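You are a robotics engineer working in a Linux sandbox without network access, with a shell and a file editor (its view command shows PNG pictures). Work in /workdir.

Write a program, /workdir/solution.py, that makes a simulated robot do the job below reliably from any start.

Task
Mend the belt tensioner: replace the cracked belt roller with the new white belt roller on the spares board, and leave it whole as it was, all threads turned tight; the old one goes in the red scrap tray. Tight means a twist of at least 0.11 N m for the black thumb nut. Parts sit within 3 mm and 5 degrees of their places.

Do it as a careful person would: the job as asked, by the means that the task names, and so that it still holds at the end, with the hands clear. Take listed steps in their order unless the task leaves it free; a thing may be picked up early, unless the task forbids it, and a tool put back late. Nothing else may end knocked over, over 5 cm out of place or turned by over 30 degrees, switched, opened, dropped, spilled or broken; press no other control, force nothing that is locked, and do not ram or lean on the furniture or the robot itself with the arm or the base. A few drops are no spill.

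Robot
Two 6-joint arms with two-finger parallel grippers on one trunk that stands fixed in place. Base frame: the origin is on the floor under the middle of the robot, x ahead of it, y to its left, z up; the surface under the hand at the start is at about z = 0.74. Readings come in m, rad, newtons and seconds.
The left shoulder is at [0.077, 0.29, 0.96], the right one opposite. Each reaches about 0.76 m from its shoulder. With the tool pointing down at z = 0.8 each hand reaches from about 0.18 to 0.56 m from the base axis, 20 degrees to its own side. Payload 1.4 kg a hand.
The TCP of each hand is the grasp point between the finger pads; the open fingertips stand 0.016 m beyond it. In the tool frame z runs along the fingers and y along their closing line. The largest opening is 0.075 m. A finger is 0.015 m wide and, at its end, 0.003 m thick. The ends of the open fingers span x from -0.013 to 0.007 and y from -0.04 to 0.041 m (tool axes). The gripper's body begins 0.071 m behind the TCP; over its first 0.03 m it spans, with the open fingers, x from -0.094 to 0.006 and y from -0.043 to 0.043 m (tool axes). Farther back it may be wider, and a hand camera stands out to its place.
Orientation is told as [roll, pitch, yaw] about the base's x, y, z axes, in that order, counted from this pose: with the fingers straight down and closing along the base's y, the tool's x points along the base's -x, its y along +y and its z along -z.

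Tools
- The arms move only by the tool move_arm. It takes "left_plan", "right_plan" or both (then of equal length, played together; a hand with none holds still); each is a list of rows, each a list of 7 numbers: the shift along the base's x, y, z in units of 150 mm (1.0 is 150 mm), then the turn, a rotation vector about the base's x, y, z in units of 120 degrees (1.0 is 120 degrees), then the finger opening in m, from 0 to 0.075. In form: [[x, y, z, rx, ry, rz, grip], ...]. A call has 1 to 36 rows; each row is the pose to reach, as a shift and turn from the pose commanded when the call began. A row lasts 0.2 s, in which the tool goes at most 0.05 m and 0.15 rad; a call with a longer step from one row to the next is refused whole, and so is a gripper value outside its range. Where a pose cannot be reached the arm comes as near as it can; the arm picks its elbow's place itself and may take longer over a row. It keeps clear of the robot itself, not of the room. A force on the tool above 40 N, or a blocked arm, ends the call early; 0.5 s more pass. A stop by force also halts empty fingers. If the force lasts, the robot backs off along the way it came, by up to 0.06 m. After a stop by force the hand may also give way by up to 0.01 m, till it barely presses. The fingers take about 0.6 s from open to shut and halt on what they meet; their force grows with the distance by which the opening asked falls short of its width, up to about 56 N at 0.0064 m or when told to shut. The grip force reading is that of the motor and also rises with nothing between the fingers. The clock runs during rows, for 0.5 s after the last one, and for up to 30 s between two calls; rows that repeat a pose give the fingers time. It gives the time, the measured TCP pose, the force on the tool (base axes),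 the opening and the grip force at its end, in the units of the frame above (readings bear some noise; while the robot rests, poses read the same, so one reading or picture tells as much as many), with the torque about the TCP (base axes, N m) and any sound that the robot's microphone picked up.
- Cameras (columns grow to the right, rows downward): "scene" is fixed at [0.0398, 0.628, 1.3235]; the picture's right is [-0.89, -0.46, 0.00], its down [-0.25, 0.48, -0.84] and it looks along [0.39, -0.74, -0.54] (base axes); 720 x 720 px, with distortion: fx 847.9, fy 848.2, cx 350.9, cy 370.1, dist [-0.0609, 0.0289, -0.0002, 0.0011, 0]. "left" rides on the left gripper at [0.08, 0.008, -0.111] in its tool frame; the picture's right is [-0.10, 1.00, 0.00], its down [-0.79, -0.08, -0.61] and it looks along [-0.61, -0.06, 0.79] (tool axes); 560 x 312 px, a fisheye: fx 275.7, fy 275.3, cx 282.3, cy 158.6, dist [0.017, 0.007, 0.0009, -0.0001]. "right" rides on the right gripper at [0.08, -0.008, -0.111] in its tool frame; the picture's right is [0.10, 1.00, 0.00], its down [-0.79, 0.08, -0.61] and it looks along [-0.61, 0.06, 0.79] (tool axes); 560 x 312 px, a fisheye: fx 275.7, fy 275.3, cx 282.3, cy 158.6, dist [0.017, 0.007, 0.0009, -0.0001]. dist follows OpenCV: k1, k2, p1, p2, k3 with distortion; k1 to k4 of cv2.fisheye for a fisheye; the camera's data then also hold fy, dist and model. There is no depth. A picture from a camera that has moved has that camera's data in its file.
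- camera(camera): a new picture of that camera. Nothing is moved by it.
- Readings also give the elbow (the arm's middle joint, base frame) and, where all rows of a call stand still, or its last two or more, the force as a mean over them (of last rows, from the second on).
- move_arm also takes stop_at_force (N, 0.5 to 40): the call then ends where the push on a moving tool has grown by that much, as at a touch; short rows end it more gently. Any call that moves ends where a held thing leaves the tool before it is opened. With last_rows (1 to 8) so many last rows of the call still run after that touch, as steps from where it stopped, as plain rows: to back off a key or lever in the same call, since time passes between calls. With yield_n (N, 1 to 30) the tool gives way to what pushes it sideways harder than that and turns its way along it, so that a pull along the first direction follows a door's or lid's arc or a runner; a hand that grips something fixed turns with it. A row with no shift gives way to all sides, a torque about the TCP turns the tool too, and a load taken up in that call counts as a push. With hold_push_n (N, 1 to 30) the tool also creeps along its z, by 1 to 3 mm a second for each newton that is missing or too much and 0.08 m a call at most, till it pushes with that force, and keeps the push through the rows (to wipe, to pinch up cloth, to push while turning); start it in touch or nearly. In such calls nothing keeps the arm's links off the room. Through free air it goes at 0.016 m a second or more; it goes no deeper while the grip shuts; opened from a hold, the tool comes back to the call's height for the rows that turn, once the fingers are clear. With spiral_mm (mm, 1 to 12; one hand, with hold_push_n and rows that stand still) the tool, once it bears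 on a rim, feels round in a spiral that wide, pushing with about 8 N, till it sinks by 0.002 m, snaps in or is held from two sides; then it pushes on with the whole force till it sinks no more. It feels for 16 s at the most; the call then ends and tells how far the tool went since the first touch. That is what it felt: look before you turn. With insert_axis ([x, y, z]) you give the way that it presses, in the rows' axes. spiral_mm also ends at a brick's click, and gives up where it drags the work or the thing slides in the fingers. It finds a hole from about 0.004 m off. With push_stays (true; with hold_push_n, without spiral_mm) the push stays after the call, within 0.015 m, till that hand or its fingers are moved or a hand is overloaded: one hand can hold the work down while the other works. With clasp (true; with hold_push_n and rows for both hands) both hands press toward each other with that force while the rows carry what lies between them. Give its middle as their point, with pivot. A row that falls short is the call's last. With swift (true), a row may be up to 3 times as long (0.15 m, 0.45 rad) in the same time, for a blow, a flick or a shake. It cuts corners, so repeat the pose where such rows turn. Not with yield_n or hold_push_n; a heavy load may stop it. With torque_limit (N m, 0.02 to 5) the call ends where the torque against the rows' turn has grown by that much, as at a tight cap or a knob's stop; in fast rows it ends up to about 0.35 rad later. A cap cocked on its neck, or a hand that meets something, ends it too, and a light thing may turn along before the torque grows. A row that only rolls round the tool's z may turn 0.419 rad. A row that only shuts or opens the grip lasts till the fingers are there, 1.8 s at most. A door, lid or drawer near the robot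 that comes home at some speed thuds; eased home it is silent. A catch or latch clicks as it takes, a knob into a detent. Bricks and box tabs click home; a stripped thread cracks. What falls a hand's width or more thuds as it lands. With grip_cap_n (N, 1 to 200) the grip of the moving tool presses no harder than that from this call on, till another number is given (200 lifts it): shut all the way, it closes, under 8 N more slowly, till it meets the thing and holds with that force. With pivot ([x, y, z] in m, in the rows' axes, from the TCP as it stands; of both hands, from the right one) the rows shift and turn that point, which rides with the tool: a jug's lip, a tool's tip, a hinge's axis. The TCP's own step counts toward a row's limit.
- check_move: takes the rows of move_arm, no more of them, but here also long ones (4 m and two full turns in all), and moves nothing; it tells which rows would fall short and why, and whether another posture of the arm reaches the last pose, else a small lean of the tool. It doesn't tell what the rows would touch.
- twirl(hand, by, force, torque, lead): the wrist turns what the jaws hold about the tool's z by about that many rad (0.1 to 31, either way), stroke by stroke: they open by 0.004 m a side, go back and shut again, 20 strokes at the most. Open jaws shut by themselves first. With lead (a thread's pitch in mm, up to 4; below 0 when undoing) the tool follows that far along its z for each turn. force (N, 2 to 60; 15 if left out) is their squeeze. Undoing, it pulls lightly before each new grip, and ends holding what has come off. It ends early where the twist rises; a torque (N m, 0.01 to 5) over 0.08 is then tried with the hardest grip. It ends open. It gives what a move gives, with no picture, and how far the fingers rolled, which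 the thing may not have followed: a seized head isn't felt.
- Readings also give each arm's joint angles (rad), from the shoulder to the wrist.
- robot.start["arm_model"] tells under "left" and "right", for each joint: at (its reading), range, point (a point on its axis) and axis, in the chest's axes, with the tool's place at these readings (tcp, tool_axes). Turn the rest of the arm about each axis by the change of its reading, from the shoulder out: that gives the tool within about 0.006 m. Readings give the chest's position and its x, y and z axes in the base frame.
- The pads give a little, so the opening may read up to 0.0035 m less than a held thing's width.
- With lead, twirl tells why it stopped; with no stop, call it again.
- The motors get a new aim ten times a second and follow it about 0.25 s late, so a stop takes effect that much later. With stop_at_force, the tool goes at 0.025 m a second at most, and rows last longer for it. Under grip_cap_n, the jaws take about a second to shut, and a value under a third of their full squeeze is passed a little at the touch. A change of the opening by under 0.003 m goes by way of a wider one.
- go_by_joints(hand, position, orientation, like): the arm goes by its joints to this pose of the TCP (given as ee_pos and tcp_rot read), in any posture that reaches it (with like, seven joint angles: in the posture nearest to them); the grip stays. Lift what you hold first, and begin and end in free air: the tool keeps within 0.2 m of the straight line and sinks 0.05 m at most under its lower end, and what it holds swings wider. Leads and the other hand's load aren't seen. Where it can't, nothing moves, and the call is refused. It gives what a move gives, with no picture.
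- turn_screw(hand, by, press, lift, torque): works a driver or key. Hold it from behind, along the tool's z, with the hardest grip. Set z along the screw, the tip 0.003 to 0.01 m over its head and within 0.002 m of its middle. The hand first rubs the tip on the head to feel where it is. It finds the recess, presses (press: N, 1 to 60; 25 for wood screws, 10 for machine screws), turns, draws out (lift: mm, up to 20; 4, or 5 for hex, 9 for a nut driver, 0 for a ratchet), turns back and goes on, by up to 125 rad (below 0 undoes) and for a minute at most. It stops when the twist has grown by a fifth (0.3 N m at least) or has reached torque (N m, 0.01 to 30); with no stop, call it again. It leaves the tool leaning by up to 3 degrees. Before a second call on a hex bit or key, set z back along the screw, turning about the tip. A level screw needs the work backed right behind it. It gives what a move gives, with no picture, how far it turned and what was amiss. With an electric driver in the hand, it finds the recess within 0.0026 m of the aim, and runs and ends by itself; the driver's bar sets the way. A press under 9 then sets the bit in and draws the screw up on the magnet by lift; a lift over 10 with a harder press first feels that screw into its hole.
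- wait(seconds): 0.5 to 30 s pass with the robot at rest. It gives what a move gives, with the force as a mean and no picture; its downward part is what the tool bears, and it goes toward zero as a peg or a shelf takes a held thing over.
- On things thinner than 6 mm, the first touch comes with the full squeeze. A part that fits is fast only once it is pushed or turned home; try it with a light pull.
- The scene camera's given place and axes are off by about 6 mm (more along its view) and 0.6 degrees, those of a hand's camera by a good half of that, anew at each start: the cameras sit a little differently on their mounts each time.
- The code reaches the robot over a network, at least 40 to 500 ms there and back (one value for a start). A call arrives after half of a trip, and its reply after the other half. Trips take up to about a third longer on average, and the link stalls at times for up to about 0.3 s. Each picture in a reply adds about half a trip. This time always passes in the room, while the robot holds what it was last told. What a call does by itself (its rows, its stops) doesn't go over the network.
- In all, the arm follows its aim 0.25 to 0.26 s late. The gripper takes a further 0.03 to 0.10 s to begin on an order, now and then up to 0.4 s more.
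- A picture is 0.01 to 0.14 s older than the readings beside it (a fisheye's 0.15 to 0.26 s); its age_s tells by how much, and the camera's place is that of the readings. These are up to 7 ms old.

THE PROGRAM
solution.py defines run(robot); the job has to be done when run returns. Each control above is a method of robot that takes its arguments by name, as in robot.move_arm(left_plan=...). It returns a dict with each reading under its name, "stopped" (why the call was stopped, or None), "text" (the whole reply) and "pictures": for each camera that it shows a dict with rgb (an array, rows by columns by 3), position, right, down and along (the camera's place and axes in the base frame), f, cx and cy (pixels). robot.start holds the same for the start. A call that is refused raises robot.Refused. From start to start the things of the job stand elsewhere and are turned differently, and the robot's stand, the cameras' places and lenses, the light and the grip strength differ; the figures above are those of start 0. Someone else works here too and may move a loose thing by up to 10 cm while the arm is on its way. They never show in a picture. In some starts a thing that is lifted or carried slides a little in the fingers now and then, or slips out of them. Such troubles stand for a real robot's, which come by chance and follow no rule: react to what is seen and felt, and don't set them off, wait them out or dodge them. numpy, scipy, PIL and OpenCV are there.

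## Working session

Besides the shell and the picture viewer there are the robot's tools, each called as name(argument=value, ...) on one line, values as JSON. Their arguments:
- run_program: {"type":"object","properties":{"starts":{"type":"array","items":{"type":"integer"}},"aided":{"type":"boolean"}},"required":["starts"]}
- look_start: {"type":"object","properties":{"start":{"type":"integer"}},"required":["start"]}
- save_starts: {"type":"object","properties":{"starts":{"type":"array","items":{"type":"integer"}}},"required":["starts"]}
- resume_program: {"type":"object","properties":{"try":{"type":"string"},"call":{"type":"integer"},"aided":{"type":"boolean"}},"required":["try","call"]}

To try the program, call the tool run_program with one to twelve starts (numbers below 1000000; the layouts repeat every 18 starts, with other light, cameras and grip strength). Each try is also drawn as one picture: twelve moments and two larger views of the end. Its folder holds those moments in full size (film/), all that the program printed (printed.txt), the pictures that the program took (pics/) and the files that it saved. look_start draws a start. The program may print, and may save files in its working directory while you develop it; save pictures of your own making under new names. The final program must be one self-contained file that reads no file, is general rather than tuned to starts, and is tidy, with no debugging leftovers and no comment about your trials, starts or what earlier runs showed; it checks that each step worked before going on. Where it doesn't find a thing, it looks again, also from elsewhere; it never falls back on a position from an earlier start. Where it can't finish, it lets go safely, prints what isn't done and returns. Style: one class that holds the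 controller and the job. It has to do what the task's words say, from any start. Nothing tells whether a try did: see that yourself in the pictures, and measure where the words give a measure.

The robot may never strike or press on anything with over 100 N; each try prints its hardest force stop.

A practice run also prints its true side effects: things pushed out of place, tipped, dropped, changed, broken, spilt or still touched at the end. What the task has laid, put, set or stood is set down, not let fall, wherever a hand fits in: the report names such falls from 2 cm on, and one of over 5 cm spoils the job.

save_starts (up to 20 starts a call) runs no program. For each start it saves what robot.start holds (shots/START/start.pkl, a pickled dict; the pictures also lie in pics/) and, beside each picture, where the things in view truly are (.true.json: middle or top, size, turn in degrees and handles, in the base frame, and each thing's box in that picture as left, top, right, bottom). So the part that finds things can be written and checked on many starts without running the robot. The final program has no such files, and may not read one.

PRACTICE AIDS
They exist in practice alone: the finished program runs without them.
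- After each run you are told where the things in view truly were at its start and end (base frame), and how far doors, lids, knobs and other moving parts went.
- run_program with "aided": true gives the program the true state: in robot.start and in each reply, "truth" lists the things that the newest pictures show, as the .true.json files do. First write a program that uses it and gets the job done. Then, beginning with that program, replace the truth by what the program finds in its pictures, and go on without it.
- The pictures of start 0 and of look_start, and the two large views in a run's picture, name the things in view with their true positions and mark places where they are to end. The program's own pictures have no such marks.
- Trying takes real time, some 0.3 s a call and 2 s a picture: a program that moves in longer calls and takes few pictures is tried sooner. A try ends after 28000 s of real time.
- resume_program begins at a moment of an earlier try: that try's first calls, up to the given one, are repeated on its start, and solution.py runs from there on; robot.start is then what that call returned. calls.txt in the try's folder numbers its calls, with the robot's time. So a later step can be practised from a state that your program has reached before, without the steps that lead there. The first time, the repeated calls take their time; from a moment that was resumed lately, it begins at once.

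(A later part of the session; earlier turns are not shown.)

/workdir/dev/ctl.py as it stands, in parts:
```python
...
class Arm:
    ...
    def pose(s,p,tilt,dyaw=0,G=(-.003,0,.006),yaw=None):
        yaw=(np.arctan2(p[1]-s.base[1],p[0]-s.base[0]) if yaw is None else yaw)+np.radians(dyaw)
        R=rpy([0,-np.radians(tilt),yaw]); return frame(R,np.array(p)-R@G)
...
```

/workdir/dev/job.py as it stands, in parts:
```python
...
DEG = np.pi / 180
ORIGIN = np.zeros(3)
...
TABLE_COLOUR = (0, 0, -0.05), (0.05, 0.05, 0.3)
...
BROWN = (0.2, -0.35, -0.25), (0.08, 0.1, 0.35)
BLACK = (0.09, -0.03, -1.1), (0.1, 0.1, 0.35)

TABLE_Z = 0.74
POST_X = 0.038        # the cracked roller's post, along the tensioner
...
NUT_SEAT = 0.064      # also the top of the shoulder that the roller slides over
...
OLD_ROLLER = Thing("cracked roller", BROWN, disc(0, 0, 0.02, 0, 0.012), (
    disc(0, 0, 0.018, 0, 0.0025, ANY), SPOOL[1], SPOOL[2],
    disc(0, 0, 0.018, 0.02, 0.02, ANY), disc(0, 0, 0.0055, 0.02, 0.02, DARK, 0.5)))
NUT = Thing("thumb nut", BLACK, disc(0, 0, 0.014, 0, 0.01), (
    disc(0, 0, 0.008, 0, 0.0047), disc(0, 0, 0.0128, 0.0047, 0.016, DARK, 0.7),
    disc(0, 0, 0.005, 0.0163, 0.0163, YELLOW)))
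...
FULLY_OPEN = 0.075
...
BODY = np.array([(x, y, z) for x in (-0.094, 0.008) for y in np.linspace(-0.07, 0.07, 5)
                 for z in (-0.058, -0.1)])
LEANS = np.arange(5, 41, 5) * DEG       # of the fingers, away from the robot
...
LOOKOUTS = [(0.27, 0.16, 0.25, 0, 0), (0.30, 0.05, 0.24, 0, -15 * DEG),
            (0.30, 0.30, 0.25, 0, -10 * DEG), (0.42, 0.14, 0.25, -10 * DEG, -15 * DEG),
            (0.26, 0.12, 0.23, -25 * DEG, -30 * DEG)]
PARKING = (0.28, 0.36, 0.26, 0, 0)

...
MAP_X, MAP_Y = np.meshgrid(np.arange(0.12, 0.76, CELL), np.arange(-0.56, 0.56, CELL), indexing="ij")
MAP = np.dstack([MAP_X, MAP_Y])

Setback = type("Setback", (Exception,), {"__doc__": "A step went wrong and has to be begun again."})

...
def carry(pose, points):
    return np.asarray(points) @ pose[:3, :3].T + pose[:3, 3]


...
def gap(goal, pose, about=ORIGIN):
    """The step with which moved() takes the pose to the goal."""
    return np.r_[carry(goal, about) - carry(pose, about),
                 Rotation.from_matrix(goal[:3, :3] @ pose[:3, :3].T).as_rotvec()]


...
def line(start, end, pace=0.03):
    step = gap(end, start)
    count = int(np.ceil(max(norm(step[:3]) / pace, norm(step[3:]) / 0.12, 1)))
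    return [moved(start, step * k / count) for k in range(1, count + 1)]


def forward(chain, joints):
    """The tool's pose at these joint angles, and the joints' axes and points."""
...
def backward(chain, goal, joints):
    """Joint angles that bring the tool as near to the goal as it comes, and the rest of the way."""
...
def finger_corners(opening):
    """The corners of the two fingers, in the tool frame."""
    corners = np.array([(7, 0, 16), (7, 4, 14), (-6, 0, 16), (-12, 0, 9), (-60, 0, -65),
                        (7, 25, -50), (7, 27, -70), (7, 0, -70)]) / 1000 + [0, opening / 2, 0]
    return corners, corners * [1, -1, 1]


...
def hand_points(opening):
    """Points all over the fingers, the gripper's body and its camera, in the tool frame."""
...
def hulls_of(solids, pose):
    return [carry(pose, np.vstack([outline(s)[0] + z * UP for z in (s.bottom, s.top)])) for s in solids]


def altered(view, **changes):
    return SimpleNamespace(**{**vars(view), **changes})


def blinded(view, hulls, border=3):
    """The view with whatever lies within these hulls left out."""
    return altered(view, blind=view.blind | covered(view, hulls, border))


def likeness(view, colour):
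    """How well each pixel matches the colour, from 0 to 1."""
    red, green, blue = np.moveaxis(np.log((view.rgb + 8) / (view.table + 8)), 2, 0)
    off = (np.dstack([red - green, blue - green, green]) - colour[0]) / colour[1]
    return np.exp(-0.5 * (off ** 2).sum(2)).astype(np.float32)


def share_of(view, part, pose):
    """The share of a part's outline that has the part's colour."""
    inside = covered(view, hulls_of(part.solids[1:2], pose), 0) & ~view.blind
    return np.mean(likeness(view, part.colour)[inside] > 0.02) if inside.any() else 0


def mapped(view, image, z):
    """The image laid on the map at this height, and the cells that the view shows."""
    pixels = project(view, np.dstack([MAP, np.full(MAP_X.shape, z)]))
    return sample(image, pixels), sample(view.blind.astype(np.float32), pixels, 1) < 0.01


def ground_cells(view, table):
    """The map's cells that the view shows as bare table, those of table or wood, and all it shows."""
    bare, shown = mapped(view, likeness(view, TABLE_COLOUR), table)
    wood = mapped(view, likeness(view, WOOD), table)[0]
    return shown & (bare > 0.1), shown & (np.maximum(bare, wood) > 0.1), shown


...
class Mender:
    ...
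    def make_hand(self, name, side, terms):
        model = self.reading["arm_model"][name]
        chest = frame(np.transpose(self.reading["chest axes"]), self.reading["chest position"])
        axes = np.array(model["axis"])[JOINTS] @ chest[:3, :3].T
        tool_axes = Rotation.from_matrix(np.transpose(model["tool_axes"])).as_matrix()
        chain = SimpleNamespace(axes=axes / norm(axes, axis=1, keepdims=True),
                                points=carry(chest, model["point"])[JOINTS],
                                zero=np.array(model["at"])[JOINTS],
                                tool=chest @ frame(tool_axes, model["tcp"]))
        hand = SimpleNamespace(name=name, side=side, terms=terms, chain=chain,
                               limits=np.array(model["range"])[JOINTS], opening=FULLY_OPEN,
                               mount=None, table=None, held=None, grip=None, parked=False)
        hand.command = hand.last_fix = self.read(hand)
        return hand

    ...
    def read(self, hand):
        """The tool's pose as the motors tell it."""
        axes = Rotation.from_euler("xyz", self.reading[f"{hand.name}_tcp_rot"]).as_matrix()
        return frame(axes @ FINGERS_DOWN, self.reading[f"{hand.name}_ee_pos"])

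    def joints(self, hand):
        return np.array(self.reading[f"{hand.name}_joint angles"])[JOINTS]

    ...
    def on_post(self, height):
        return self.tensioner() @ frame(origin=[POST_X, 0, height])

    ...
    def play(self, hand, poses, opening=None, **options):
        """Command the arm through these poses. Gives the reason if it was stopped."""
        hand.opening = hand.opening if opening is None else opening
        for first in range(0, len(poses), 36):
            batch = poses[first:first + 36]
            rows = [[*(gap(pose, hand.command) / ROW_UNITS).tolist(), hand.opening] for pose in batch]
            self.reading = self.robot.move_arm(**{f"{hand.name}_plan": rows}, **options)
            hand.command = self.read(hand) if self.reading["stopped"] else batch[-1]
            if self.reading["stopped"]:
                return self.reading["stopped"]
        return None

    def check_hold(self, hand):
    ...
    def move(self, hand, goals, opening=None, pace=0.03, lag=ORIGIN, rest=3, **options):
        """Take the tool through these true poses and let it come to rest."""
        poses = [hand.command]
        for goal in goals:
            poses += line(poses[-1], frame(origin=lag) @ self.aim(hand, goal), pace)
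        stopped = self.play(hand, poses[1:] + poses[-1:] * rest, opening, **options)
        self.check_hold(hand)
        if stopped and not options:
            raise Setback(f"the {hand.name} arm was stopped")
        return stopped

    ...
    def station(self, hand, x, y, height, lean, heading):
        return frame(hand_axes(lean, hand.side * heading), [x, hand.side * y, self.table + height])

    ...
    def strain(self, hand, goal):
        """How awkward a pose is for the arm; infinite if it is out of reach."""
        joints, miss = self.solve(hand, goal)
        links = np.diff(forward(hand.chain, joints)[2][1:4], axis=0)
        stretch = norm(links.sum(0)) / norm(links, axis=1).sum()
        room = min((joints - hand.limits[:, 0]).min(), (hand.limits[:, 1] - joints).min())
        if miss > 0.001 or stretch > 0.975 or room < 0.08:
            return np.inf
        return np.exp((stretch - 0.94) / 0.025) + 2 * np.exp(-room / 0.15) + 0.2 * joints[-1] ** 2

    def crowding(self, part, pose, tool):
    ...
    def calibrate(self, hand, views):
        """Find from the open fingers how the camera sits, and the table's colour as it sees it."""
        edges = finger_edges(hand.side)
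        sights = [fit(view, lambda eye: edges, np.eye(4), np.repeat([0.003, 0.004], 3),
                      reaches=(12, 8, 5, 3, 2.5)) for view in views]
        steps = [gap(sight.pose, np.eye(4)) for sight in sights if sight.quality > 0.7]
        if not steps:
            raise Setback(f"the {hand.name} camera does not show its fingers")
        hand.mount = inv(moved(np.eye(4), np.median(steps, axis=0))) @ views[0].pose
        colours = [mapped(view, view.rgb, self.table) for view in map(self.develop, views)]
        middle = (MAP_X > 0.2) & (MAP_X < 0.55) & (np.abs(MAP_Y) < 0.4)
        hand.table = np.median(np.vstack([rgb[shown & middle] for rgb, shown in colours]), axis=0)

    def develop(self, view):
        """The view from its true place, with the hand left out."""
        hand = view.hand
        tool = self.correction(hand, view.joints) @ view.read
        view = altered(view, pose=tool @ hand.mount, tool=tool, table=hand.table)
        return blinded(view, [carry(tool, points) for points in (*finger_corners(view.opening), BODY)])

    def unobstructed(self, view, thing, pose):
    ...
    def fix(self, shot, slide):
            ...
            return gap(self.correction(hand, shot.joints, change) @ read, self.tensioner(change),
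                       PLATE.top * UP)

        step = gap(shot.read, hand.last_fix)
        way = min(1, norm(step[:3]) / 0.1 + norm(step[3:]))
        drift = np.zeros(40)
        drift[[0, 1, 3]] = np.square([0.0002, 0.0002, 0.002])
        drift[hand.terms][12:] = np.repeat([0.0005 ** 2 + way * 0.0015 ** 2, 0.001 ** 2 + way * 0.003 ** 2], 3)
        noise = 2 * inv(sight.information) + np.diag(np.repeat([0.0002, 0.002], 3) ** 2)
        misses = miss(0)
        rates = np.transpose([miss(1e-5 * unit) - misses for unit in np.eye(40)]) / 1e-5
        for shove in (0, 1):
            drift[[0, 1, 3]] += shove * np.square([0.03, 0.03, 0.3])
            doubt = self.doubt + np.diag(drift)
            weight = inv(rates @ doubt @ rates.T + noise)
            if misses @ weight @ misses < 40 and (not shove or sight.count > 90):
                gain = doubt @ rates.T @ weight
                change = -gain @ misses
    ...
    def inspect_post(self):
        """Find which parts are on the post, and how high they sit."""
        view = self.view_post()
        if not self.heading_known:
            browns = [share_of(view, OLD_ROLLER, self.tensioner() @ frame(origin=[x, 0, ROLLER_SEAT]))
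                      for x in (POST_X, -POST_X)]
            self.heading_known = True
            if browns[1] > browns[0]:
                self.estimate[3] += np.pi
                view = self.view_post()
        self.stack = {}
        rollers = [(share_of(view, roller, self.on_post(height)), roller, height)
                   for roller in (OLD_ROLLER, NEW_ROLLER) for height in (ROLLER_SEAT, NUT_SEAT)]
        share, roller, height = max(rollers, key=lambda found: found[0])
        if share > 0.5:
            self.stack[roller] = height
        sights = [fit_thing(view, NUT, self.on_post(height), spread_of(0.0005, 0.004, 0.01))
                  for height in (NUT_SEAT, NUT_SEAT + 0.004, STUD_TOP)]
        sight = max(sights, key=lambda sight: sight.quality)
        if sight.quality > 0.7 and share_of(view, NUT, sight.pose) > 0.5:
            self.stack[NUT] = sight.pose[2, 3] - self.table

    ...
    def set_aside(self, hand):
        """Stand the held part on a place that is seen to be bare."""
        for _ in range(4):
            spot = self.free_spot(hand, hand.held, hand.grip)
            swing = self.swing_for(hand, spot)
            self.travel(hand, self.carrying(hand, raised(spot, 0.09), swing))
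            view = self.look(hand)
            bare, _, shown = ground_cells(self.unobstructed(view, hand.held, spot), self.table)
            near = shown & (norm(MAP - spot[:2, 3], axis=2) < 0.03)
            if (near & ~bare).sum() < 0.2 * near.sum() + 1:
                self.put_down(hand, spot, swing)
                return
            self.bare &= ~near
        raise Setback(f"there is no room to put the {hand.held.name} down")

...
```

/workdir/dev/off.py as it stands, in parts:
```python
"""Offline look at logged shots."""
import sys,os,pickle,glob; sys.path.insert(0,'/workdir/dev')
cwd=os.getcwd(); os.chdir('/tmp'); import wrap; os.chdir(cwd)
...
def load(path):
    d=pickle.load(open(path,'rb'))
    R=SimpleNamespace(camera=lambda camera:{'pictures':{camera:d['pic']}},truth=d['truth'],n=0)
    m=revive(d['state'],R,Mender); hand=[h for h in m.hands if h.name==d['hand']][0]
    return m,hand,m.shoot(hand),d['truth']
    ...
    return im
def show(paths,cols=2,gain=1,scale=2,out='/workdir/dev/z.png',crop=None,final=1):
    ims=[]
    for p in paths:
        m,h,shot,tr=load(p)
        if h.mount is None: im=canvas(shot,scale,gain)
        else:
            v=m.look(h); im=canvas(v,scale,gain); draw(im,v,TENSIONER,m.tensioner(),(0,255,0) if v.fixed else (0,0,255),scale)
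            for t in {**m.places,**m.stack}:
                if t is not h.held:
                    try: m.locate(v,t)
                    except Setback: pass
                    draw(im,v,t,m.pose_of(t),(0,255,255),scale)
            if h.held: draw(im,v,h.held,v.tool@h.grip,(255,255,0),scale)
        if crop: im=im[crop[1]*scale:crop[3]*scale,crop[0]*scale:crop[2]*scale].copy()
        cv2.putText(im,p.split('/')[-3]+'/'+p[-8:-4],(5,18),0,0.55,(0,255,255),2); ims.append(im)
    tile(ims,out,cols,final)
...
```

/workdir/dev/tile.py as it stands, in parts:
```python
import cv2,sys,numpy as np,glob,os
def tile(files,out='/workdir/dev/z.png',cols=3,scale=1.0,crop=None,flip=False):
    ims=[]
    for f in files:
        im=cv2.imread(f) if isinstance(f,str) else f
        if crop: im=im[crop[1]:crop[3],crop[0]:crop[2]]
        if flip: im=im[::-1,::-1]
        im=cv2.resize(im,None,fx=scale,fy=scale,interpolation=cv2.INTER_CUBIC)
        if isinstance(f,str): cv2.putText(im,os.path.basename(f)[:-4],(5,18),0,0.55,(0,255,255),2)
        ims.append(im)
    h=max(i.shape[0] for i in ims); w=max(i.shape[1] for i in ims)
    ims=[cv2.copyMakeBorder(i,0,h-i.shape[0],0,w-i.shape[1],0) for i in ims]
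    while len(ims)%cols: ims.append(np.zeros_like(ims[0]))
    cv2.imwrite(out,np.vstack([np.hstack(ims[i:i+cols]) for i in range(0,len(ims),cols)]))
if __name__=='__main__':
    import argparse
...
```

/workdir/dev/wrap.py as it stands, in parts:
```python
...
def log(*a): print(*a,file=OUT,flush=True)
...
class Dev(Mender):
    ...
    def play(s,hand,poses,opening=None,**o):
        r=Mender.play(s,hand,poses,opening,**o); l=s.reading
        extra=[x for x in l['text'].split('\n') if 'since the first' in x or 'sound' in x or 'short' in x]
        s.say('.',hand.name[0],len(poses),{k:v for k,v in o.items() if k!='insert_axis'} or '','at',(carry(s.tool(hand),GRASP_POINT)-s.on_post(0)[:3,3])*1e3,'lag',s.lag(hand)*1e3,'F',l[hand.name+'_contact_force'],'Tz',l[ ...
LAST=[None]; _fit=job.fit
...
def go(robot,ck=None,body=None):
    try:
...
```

```bash
cd /workdir; cat > /tmp/a.py <<'E'
import sys,re,collections; sys.path.insert(0,'/workdir/dev')
from off import *
np.set_printoptions(precision=0)
rows=[]
for s in (0,1):
    D,ch=pickle.load(open(f'/workdir/runs/014_start{s}/D.pkl','rb'))
    print(D[0][1]); print(collections.Counter(re.sub(r'[\d.]+','#',r['text'])[:200] for t,r in D).most_common(4))
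    for t,r in D:
        bad='meet' in r['text']; sd=np.array([1,1 if s==0 else -1,1])
        cam=carry(t,[.09,0,-.12])*sd; q,_=backward(ch,t,ch.zero); P=forward(ch,q)[2]*sd
        rows.append((bad,t[:3,3]*sd,cam,P[3],P[4],q))
B=[r for r in rows if r[0]]; print(len(B),len(rows))
im=np.full((900,1300,3),255,np.uint8)
for k,idx in enumerate((1,2,3)):
  for r in rows:
    p=r[idx]; cv2.circle(im,(int(k*430+(p[0]+.02)*1000),int(560-p[1]*1000)),2 if r[1][2]<.79 else 4,(0,0,255) if r[0] else (0,160,0),-1 if r[1][2]<.79 else 1)
  for x in (0,.1,.2,.3): cv2.line(im,(int(k*430+(x+.02)*1000),0),(int(k*430+(x+.02)*1000),900),(200,200,200))
for y in np.arange(-.3,.6,.1): cv2.line(im,(0,int(560-y*1000)),(1300,int(560-y*1000)),(200,200,200) if abs(y)>.01 else (0,0,0))
cv2.imwrite('/workdir/dev/z.png',im)
E
python3 /tmp/a.py
```

```text
{'stopped': None, 'text': 'every row is in reach', 'every row is in reach': '', 'truth': [{'name': 'tensioner base', 'centre': [0.386, -0.038, 0.776], 'size': [0.16, 0.1, 0.073], 'yaw': -85.0, 'tilt': 0, 'foot_top_z': [0.74, 0.813]}, {'name': 'white belt roller', 'centre': [0.382, 0.0, 0.793], 'size': [0.036, 0.036, 0.02], 'yaw': -85.0, 'tilt': 0, 'foot_top_z': [0.783, 0.803]}, {'name': 'white belt roller', 'centre': [0.495, -0.037, 0.75], 'size': [0.036, 0.036, 0.02], 'yaw': -144.0, 'tilt': 0, 'foot_top_z': [0.74, 0.76]}, {'name': 'black thumb nut', 'centre': [0.382, 0.0, 0.812], 'size': [0.026, 0.026, 0.016], 'yaw': -85.0, 'tilt': 0, 'foot_top_z': [0.804, 0.82]}, {'name': 'black thumb nut', 'centre': [0.389, -0.076, 0.812], 'size': [0.026, 0.026, 0.016], 'yaw': -85.0, 'tilt': 0, 'foot_top_z': [0.804, 0.82]}, {'name': 'cracked belt roller', 'centre': [0.389, -0.076, 0.793], 'size': [0.036, 0.036, 0.02], 'yaw': -85.0, 'tilt': 0, 'foot_top_z': [0.783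, 0.803]}, {'name': 'red scrap tray', 'top': [0.434, 0.172, 0.744], 'size': [0.12, 0.1], 'yaw': 75.0}, {'name': 'red scrap tray', 'centre': [0.434, 0.172, 0.755], 'size': [0.13, 0.11, 0.03], 'yaw': -105.0, 'tilt': 0, 'foot_top_z': [0.74, 0.77]}, {'name': 'spares board', 'centre': [0.424, -0.258, 0.747], 'size': [0.11, 0.11, 0.015], 'yaw': -105.0, 'tilt': 0, 'foot_top_z': [0.74, 0.755]}, {'name': 'belt tensioner leaflet', 'centre': [0.705, -0.039, 0.873], 'size': [0.42, 0.193, 0.265], 'yaw': -88.0, 'tilt': 0, 'foot_top_z': [0.74, 1.005]}, {'name': 'orange t-shirt', 'centre': [0.603, 0.492, 0.788], 'corners': [[0.518, 0.593, 0.746], [0.54, 0.417, 0.805], [0.693, 0.421, 0.747], [0.668, 0.64, 0.751]], 'top_z': 0.888, 'own_corners': [[0.697, 0.501, 0.748], [0.593, 0.473, 0.746], [0.684, 0.621, 0.756], [0.672, 0.433, 0.745]], 'lies_open': 0.12, 'neck': [0.493, 0.525, 0.748]}], 'pictures': {}}
[('every row is in reach', 244), ("left hand would fall short: row # (row #: the arm would meet the robot's body; short by # m and # rad; no clear posture reaches the last pose from here; it does with the tool turned by [-#, #, -#] rad", 27), ("left hand would fall short: row #, # (row #: the arm would meet the robot's body; short by # m and # rad; no clear posture reaches the last pose from here)", 21), ("left hand would fall short: row # (row #: the arm would meet the robot's body; short by # m and # rad; no clear posture reaches the last pose from here; it does with the tool turned by [-#, #, #] rad ", 12)]
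{'stopped': None, 'text': 'every row is in reach', 'every row is in reach': '', 'truth': [{'name': 'tensioner base', 'centre': [0.343, -0.093, 0.776], 'size': [0.16, 0.1, 0.073], 'yaw': -80.0, 'tilt': 0, 'foot_top_z': [0.74, 0.813]}, {'name': 'white belt roller', 'centre': [0.336, -0.055, 0.793], 'size': [0.036, 0.036, 0.02], 'yaw': -80.0, 'tilt': 0, 'foot_top_z': [0.783, 0.803]}, {'name': 'white belt roller', 'centre': [0.327, -0.386, 0.75], 'size': [0.036, 0.036, 0.02], 'yaw': 12.0, 'tilt': 0, 'foot_top_z': [0.74, 0.76]}, {'name': 'black thumb nut', 'centre': [0.336, -0.055, 0.812], 'size': [0.026, 0.026, 0.016], 'yaw': -80.0, 'tilt': 0, 'foot_top_z': [0.804, 0.82]}, {'name': 'black thumb nut', 'centre': [0.35, -0.13, 0.812], 'size': [0.026, 0.026, 0.016], 'yaw': -80.0, 'tilt': 0, 'foot_top_z': [0.804, 0.82]}, {'name': 'cracked belt roller', 'centre': [0.35, -0.13, 0.793], 'size': [0.036, 0.036, 0.02], 'yaw': -80.0, 'tilt': 0, 'foot_top_z': [0.783, 0.803]}, {'name': 'red scrap tray', 'top': [0.311, 0.115, 0.744], 'size': [0.12, 0.1], 'yaw': 101.0}, {'name': 'spares board', 'centre': [0.335, -0.262, 0.747], 'size': [0.11, 0.11, 0.015], 'yaw': -90.0, 'tilt': 0, 'foot_top_z': [0.74, 0.755]}, {'name': 'red scrap tray', 'centre': [0.311, 0.115, 0.755], 'size': [0.13, 0.11, 0.03], 'yaw': -79.0, 'tilt': 0, 'foot_top_z': [0.74, 0.77]}, {'name': 'belt tensioner leaflet', 'centre': [0.622, -0.059, 0.873], 'size': [0.42, 0.193, 0.265], 'yaw': -84.0, 'tilt': 0, 'foot_top_z': [0.74, 1.005]}, {'name': 'orange t-shirt', 'centre': [0.553, 0.442, 0.788], 'corners': [[0.468, 0.543, 0.746], [0.49, 0.367, 0.805], [0.643, 0.371, 0.747], [0.618, 0.59, 0.751]], 'top_z': 0.888, 'own_corners': [[0.647, 0.451, 0.748], [0.543, 0.423, 0.746], [0.634, 0.571, 0.756], [0.622, 0.383, 0.745]], 'lies_open':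 0.12, 'neck': [0.443, 0.475, 0.748]}], 'pictures': {}}
[('every row is in reach', 251), ("right hand would fall short: row # (row #: the arm would meet the robot's body; short by # m and # rad; no clear posture reaches the last pose from here; it does with the tool turned by [-#, #, #] rad", 22), ("right hand would fall short: row # (row #: the arm would meet the robot's body; short by # m and # rad; no clear posture reaches the last pose from here; it does with the tool turned by [-#, #, -#] ra", 19), ("right hand would fall short: row #, # (row #: the arm would meet the robot's body; short by # m and # rad; no clear posture reaches the last pose from here)", 17)]
205 700
```

View /workdir/dev/z.png

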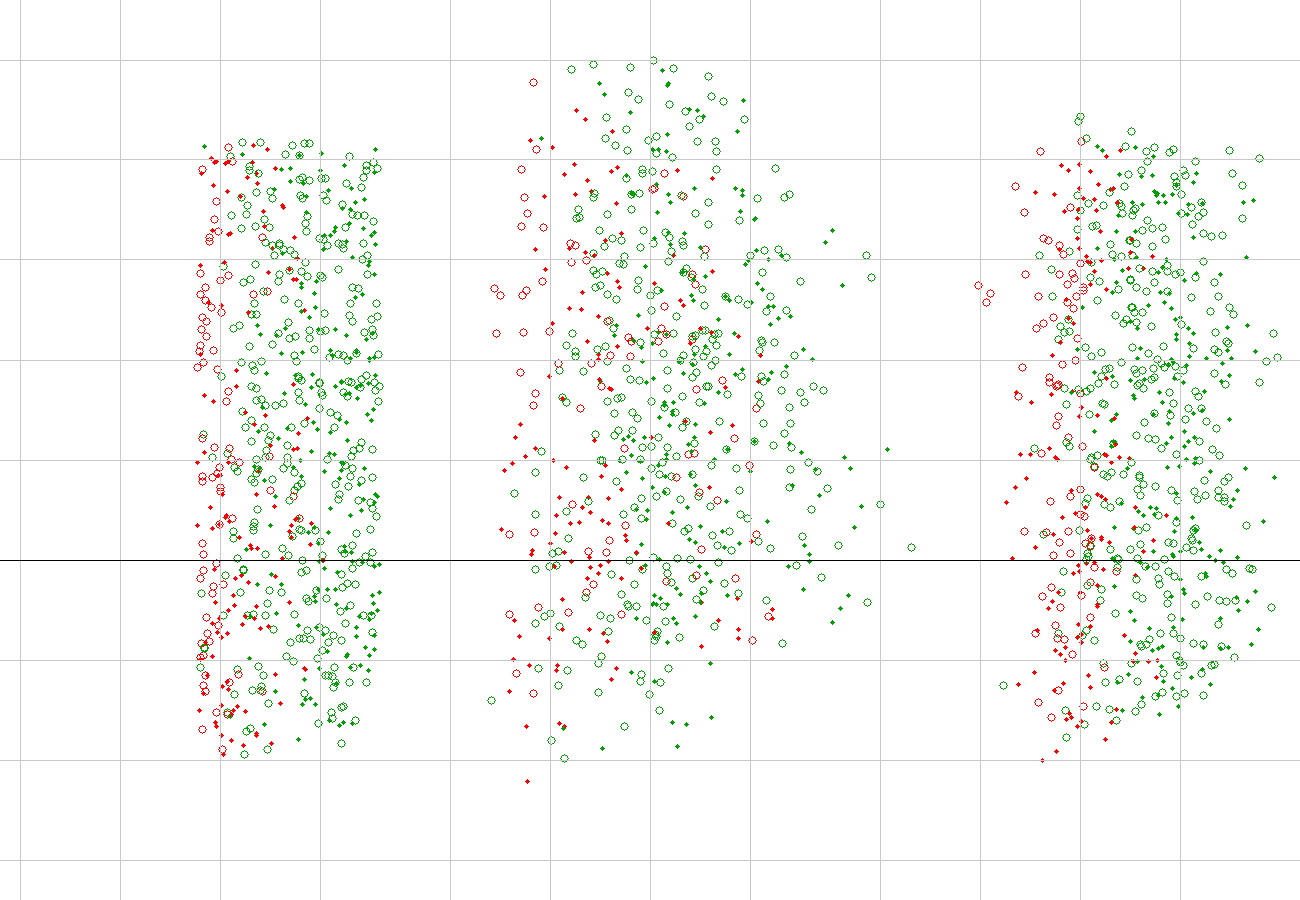

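```bash
cd /workdir; cat > /tmp/a.py <<'E'
import sys,re,collections; sys.path.insert(0,'/workdir/dev')
from off import *
np.set_printoptions(precision=0)
rows=[]
for s in (0,1):
    D,ch=pickle.load(open(f'/workdir/runs/014_start{s}/D.pkl','rb'))
    for t,r in D:
        if 'every' not in r['text'] and 'meet' not in r['text']: continue
        bad='meet' in r['text']; sd=np.array([1,1 if s==0 else -1,1]); q,_=backward(ch,t,ch.zero)
        rows.append((bad,t[:3,3]*sd,carry(t,hand_points(.04))*sd,forward(ch,q)[2]*sd,t,sd,'row 1' in r['text'].split('(')[0]))
bad=np.array([r[0] for r in rows]); print(len(rows),bad.sum())
im=np.full((500,1500,3),255,np.uint8)
for k,f in enumerate((lambda r:r[1],lambda r:carry(r[4],[.09,0,-.12]),lambda r:carry(r[4],[0,0,-.1]))):
  for r in rows:
    p=f(r); cv2.circle(im,(int(k*500+p[0]*1200),int(490-(p[2]-.74)*1800)),3,((255,0,255) if r[6] else (0,0,255)) if r[0] else (0,160,0),-1 if abs(p[1])<.2 else 1)
  for x in (0,.1,.2,.3): cv2.line(im,(int(k*500+x*1200),0),(int(k*500+x*1200),900),(200,200,200))
for z in (.74,.8,.9): cv2.line(im,(0,int(490-(z-.74)*1800)),(1500,int(490-(z-.74)*1800)),(200,200,200))
cv2.imwrite('/workdir/dev/z.png',im)
E
python3 /tmp/a.py
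```

```text
700 205
```

View /workdir/dev/z.png

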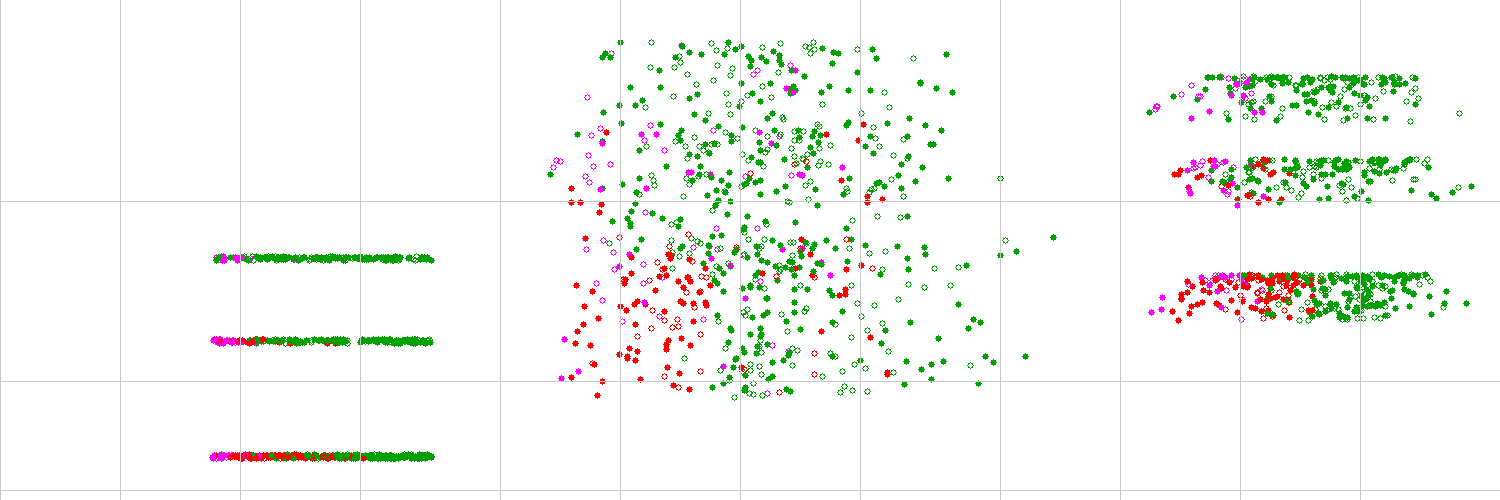

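```bash
cd /workdir; cat >> /tmp/a.py <<'E'
res=[]
for X0 in np.arange(.1,.21,.005):
  for Z0 in np.arange(.8,.96,.01):
    d=np.array([np.maximum(r[2][:,0]-X0,r[2][:,2]-Z0).min() for r in rows])
    for W in (0,.16,.18,.2,.21,.22):
        w=np.array([r[3][3][0] for r in rows]); ok=(d>0)&(w>W)
        res.append(((ok&bad).sum()*10+(~ok&~bad).sum(),(ok&bad).sum(),(~ok&~bad).sum(),round(X0,3),round(Z0,2),W))
for r in sorted(res)[:8]: print(r)
_,_,_,X0,Z0,W=sorted(res)[0]
for r in rows:
    if r[0] and np.maximum(r[2][:,0]-X0,r[2][:,2]-Z0).min()>0 and r[3][3][0]>W: print(r[1]*1e3,r[3][3]*1e3,r[6])
E
python3 /tmp/a.py
```

```text
700 205
(np.int64(107), np.int64(0), np.int64(107), np.float64(0.18), np.float64(0.88), 0.2)
(np.int64(107), np.int64(3), np.int64(77), np.float64(0.18), np.float64(0.86), 0.18)
(np.int64(109), np.int64(1), np.int64(99), np.float64(0.175), np.float64(0.87), 0.21)
(np.int64(110), np.int64(1), np.int64(100), np.float64(0.18), np.float64(0.88), 0.18)
(np.int64(111), np.int64(1), np.int64(101), np.float64(0.18), np.float64(0.86), 0.21)
(np.int64(111), np.int64(2), np.int64(91), np.float64(0.18), np.float64(0.86), 0.2)
(np.int64(114), np.int64(0), np.int64(114), np.float64(0.18), np.float64(0.88), 0.21)
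(np.int64(114), np.int64(2), np.int64(94), np.float64(0.175), np.float64(0.86), 0.21)
```

```bash
cd /workdir; cat > dev/ed.py <<'E'
def edit(*pairs,path='/workdir/dev/job.py'):
    s=open(path).read()
    for a,b in zip(pairs[::2],pairs[1::2]):
        assert s.count(a)==1,(s.count(a),a)
        s=s.replace(a,b)
    open(path,'w').write(s)
def method(name,new,path='/workdir/dev/job.py',indent='    '):
    """Replace a whole method (or function, with indent='')."""
    import re
    s=open(path).read(); m=re.search(rf'^{indent}def {name}\(.*?(?=^\n*{indent}(def |# ---|@)|^\n*(def |class |# ---)|\Z)',s,re.S|re.M); assert m,name
    open(path,'w').write(s[:m.start()]+new.lstrip('\n')+s[m.end():] if new else s[:m.start()]+s[m.end():].lstrip('\n'))
E
cd dev; python3 - <<'E'
from ed import *
edit('''(0.30, 0.30, 0.25, 0, -10 * DEG), (0.42, 0.14, 0.25, -10 * DEG, -15 * DEG),
            (0.26, 0.12, 0.23, -25 * DEG, -30 * DEG)]''','''(0.30, 0.30, 0.25, 0, -10 * DEG), (0.39, 0.16, 0.21, 5 * DEG, -20 * DEG),
            (0.33, 0.08, 0.21, 0, -70 * DEG)]''',
'''PARKING =''','''STAND = (0.18, 0.88)   # the robot's own stand reaches this far ahead and this high
PARKING =''',
'mount=None, table=None, held=None, grip=None, parked=False)','mount=None, held=None, grip=None, parked=False, balked=[])',
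'''            hand.command = self.read(hand) if self.reading["stopped"] else batch[-1]
            if self.reading["stopped"]:
                return self.reading["stopped"]
        return None
''','''            stopped = self.reading["stopped"] or "out of reach" in self.reading["text"]
            hand.command = self.read(hand) if stopped else batch[-1]
            if stopped:
                return True
        return False
''','Gives the reason if it was stopped.','Tells whether it was stopped on the way.',
'''        if stopped and not options:
''','''        if stopped and not options:
            hand.balked.append(goals[-1])
''',
'''        return np.exp((stretch - 0.94) / 0.025) + 2 * np.exp(-room / 0.15) + 0.2 * joints[-1] ** 2
''','''        read, _, points = forward(hand.chain, joints)
        stand = min((carry(read, hand_points(FULLY_OPEN))[:, ::2] - STAND).max(1).min(),
                    points[3, 0] - STAND[0] - 0.02)
        balked = sum(np.exp(-norm(gap(goal, pose) / np.repeat([0.04, 0.3], 3))) for pose in hand.balked)
        return (np.exp((stretch - 0.94) / 0.025) + 2 * np.exp(-room / 0.15) + 2 * np.exp(-stand / 0.012)
                + 0.2 * joints[-1] ** 2 + 10 * balked)
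''',
'''        colours = [mapped(view, view.rgb, self.table) for view in map(self.develop, views)]
        middle = (MAP_X > 0.2) & (MAP_X < 0.55) & (np.abs(MAP_Y) < 0.4)
        hand.table = np.median(np.vstack([rgb[shown & middle] for rgb, shown in colours]), axis=0)
''','',
'''how the camera sits, and the table's colour as it sees it.''','how the camera sits on the hand.',
'''        view = altered(view, pose=tool @ hand.mount, tool=tool, table=hand.table)
        return blinded(view, [carry(tool, points) for points in (*finger_corners(view.opening), BODY)])
''','''        view = altered(view, pose=tool @ hand.mount, tool=tool)
        view = blinded(view, [carry(tool, points) for points in (*finger_corners(view.opening), BODY)])
        rgb, shown = mapped(view, view.rgb, self.table)
        return altered(view, table=np.median(rgb[shown & WORK_AREA], axis=0))
''','''with the hand left out.''','''with the hand left out and the table's colour noted.''',
'''MAP = np.dstack([MAP_X, MAP_Y])
''','''MAP = np.dstack([MAP_X, MAP_Y])
WORK_AREA = (MAP_X > 0.2) & (MAP_X < 0.55) & (np.abs(MAP_Y) < 0.4)
''',
'''        noise = 2 * inv(sight.information) + np.diag(np.repeat([0.0002, 0.002], 3) ** 2)
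''','''        ray = np.r_[sight.pose[:3, 3] - view.pose[:3, 3], ORIGIN]
        noise = (inv(sight.information) * (2 + ((1 - sight.quality) / 0.05) ** 2)
                 + np.diag(np.repeat([0.0002, 0.002], 3) ** 2) + np.outer(ray, ray) * 0.004 ** 2)
''',
'''def likeness(view, colour):
    """How well each pixel matches the colour, from 0 to 1."""
    red, green, blue = np.moveaxis(np.log((view.rgb + 8) / (view.table + 8)), 2, 0)
    off = (np.dstack([red - green, blue - green, green]) - colour[0]) / colour[1]
''','''def likeness(view, colour, shade=0.0):
    """How well each pixel matches the colour, from 0 to 1, if it may lie in so much shade."""
    red, green, blue = np.moveaxis(np.log((view.rgb + 8) / (view.table + 8)), 2, 0)
    off = np.dstack([red - green, blue - green, green]) - colour[0]
    off[..., 2] -= off[..., 2].clip(-shade, 0)
    off /= colour[1]
''',
'likeness(view, part.colour)[inside] > 0.02','likeness(view, part.colour, SHADE)[inside] > 0.1',
'''def ground_cells(view, table):''','''def ground_cells(view, table, shade=0.0):''',
'likeness(view, TABLE_COLOUR), table)','likeness(view, TABLE_COLOUR, shade), table)',
'hand.held, spot), self.table)','hand.held, spot), self.table, SHADE)',
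'''BLACK = (0.09, -0.03, -1.1), (0.1, 0.1, 0.35)
''','''BLACK = (0.09, -0.03, -1.1), (0.1, 0.1, 0.35)
SHADE = 0.8   # by how much the hand's shadow lowers log(g)
''',
'''            browns = [share_of(view, OLD_ROLLER,''','''            browns = [share_of(view, OLD_ROLLER,''',
'''        rollers = [(share_of(view, roller, self.on_post(height)), roller, height)
''','''        below = blinded(view, hulls_of(NUT.solids, self.on_post(NUT_SEAT)), 1)
        rollers = [(share_of(below, roller, self.on_post(height)), roller, height)
''',
'''for z in (-0.058, -0.1)])''','''for z in (-0.066, -0.1)])''')
edit("(r or '')[:70]","(l['stopped'] or '')[:70]",path='/workdir/dev/wrap.py')
E
cd ..; cat > solution.py <<'E'
import sys; sys.path.insert(0,'/workdir/dev')
from wrap import *
job.ATTEMPTS=3
def run(robot): go(robot)
E
cat > /tmp/a.py <<'E'
import sys; sys.path.insert(0,'/workdir/dev')
from off import *
m,h,shot,tr=load('/workdir/runs/013_start8/v/0027.pkl')
for h in m.hands:
  h.balked=[]; print([round(m.strain(h,m.station(h,x+d[0],y+d[1],*r)),1) for x,y,*r in LOOKOUTS+[PARKING] for d in ((0,0),(.03,0),(0,-.03),(-.03,0))])
E
python3 /tmp/a.py
```

```text
[np.float64(0.6), np.float64(0.6), np.float64(0.6), np.float64(0.6), np.float64(0.9), np.float64(1.4), np.float64(1.4), np.float64(0.7), np.float64(0.5), np.float64(0.6), np.float64(0.5), np.float64(0.5), np.float64(0.2), np.float64(0.4), np.float64(0.3), np.float64(0.2), np.float64(0.4), np.float64(0.7), np.float64(0.6), np.float64(0.3), np.float64(0.7), np.float64(0.7), np.float64(0.7), np.float64(0.7)]
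[np.float64(0.5), np.float64(0.6), np.float64(0.6), np.float64(0.5), np.float64(0.8), np.float64(1.3), np.float64(1.3), np.float64(0.6), np.float64(0.5), np.float64(0.5), np.float64(0.5), np.float64(0.5), np.float64(0.2), np.float64(0.4), np.float64(0.3), np.float64(0.1), np.float64(0.4), np.float64(0.6), np.float64(0.6), np.float64(0.3), np.float64(0.6), np.float64(0.7), np.float64(0.6), np.float64(0.7)]
```

run_program(starts=[0,4,8,15], aided=true)

```text
start 0: the program ran to its end; ended at 717 s after 310 calls; force stops 0; side effects: none; picture: runs/015_start0/film.png
truly, at the start (base frame, m): tensioner base middle [0.386, -0.038, 0.776], turned -85.0 degrees; white belt roller middle [0.382, 0.0, 0.793], turned -85.0 degrees; white belt roller middle [0.495, -0.037, 0.75], turned -144.0 degrees; black thumb nut middle [0.382, 0.0, 0.812], turned -85.0 degrees; black thumb nut middle [0.389, -0.076, 0.812], turned -85.0 degrees; cracked belt roller middle [0.389, -0.076, 0.793], turned -85.0 degrees; red scrap tray top [0.434, 0.172, 0.744], turned 75.0 degrees; spares board middle [0.424, -0.258, 0.747], turned -105.0 degrees; red scrap tray middle [0.434, 0.172, 0.755], turned -105.0 degrees; belt tensioner leaflet middle [0.705, -0.039, 0.873], turned -88.0 degrees
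truly, at the end (base frame, m): tensioner base middle [0.382, -0.039, 0.776], turned -88.0 degrees; white belt roller middle [0.381, -0.001, 0.793], turned -88.0 degrees; white belt roller middle [0.383, -0.077, 0.793], turned -143.0 degrees; black thumb nut middle [0.381, -0.001, 0.812], turned -88.0 degrees; black thumb nut middle [0.383, -0.077, 0.812], turned 57.0 degrees; cracked belt roller middle [0.433, 0.173, 0.754], turned -37.0 degrees; red scrap tray top [0.434, 0.172, 0.744], turned 75.0 degrees; spares board middle [0.424, -0.258, 0.747], turned -105.0 degrees; red scrap tray middle [0.434, 0.172, 0.755], turned -105.0 degrees; orange t-shirt middle [0.603, 0.492, 0.788], its own corners (two of the hem, then the upper outer ends) [[0.697, 0.501, 0.748], [0.593, 0.473, 0.746], [0.684, 0.621, 0.756], [0.672, 0.433, 0.745]], the middle of its top edge [0.493, 0.525, 0.748], 12% lying open

start 4: the program ran to its end; ended at 500 s after 187 calls; force stops 0; side effects: none; picture: runs/015_start4/film.png
truly, at the start (base frame, m): tensioner base middle [0.519, 0.056, 0.776], turned -104.0 degrees; white belt roller middle [0.529, 0.093, 0.793], turned -104.0 degrees; white belt roller middle [0.44, -0.206, 0.75], turned 158.0 degrees; black thumb nut middle [0.529, 0.093, 0.812], turned -104.0 degrees; black thumb nut middle [0.51, 0.019, 0.812], turned -104.0 degrees; cracked belt roller middle [0.51, 0.019, 0.793], turned -104.0 degrees; red scrap tray top [0.454, 0.263, 0.744], turned 66.0 degrees; spares board middle [0.458, -0.111, 0.747], turned -88.0 degrees; red scrap tray middle [0.454, 0.263, 0.755], turned -114.0 degrees
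truly, at the end (base frame, m): tensioner base middle [0.52, 0.056, 0.776], turned -104.0 degrees; white belt roller middle [0.529, 0.092, 0.793], turned -104.0 degrees; white belt roller middle [0.44, -0.206, 0.75], turned 158.0 degrees; black thumb nut middle [0.529, 0.093, 0.812], turned -104.0 degrees; black thumb nut middle [0.551, 0.014, 0.76], turned 172.0 degrees; cracked belt roller middle [0.511, 0.018, 0.793], turned 58.0 degrees; red scrap tray top [0.454, 0.263, 0.744], turned 66.0 degrees; red scrap tray middle [0.454, 0.263, 0.755], turned -114.0 degrees; spares board middle [0.458, -0.111, 0.747], turned -88.0 degrees
Looking again, since the thumb nut is not where it was.
Looking again, since the thumb nut was not found.
Looking again, since the thumb nut was not found.
Not done: put the cracked roller in the tray.
Not done: fit the white roller.
Not done: put the thumb nut back.
Not done: turn the thumb nut tight.

start 8: the program ran to its end; ended at 702 s after 302 calls; force stops 0; side effects: none; picture: runs/015_start8/film.png
truly, at the start (base frame, m): tensioner base middle [0.27, 0.06, 0.776], turned -82.0 degrees; white belt roller middle [0.265, 0.097, 0.793], turned -82.0 degrees; white belt roller middle [0.343, -0.147, 0.759], turned 167.0 degrees; black thumb nut middle [0.265, 0.097, 0.812], turned -82.0 degrees; black thumb nut middle [0.275, 0.022, 0.812], turned -82.0 degrees; cracked belt roller middle [0.275, 0.022, 0.793], turned -82.0 degrees; red scrap tray top [0.402, 0.257, 0.744], turned 119.0 degrees; red scrap tray middle [0.402, 0.257, 0.755], turned -61.0 degrees; spares board middle [0.393, -0.154, 0.747], turned -108.0 degrees; belt tensioner leaflet middle [0.614, 0.06, 0.873], turned -94.0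 degrees
truly, at the end (base frame, m): tensioner base middle [0.27, 0.059, 0.776], turned -82.0 degrees; white belt roller middle [0.265, 0.096, 0.793], turned -82.0 degrees; white belt roller middle [0.276, 0.021, 0.793], turned -123.0 degrees; black thumb nut middle [0.265, 0.097, 0.812], turned -82.0 degrees; black thumb nut middle [0.276, 0.021, 0.812], turned -62.0 degrees; cracked belt roller middle [0.403, 0.258, 0.754], turned 3.0 degrees; red scrap tray top [0.402, 0.257, 0.744], turned 119.0 degrees; red scrap tray middle [0.402, 0.257, 0.755], turned -61.0 degrees; spares board middle [0.393, -0.154, 0.747], turned -108.0 degrees; orange t-shirt middle [0.553, 0.592, 0.788], its own corners (two of the hem, then the upper outer ends) [[0.647, 0.601, 0.748], [0.543, 0.573, 0.746], [0.634, 0.721, 0.756], [0.622, 0.533, 0.745]], the middle of its top edge [0.443, 0.625, 0.748], 12% lying open

start 15: the program ran to its end; ended at 768 s after 309 calls; force stops 0; side effects: none; picture: runs/015_start15/film.png
truly, at the start (base frame, m): tensioner base middle [0.4, -0.039, 0.776], turned -80.0 degrees; white belt roller middle [0.393, -0.001, 0.793], turned -80.0 degrees; white belt roller middle [0.482, -0.205, 0.755], turned -131.0 degrees; black thumb nut middle [0.393, -0.001, 0.812], turned -80.0 degrees; black thumb nut middle [0.406, -0.076, 0.812], turned -80.0 degrees; cracked belt roller middle [0.406, -0.076, 0.793], turned -80.0 degrees; red scrap tray top [0.434, 0.161, 0.744], turned 110.0 degrees; red scrap tray middle [0.434, 0.161, 0.755], turned -70.0 degrees; spares board middle [0.415, -0.215, 0.747], turned -90.0 degrees; belt tensioner leaflet middle [0.663, -0.074, 0.873], turned -91.0 degrees
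truly, at the end (base frame, m): tensioner base middle [0.399, -0.039, 0.776], turned -81.0 degrees; white belt roller middle [0.393, -0.001, 0.793], turned -81.0 degrees; white belt roller middle [0.406, -0.076, 0.793], turned -73.0 degrees; black thumb nut middle [0.393, -0.001, 0.812], turned -81.0 degrees; black thumb nut middle [0.405, -0.076, 0.812], turned -88.0 degrees; cracked belt roller middle [0.439, 0.162, 0.754], turned -32.0 degrees; red scrap tray top [0.434, 0.161, 0.744], turned 110.0 degrees; spares board middle [0.415, -0.215, 0.747], turned -90.0 degrees; red scrap tray middle [0.434, 0.161, 0.755], turned -70.0 degrees; orange t-shirt middle [0.603, 0.493, 0.788], its own corners (two of the hem, then the upper outer ends) [[0.697, 0.501, 0.748], [0.592, 0.474, 0.746], [0.683, 0.622, 0.756], [0.672, 0.433, 0.745]], the middle of its top edge [0.492, 0.525, 0.748], 12% lying open
```

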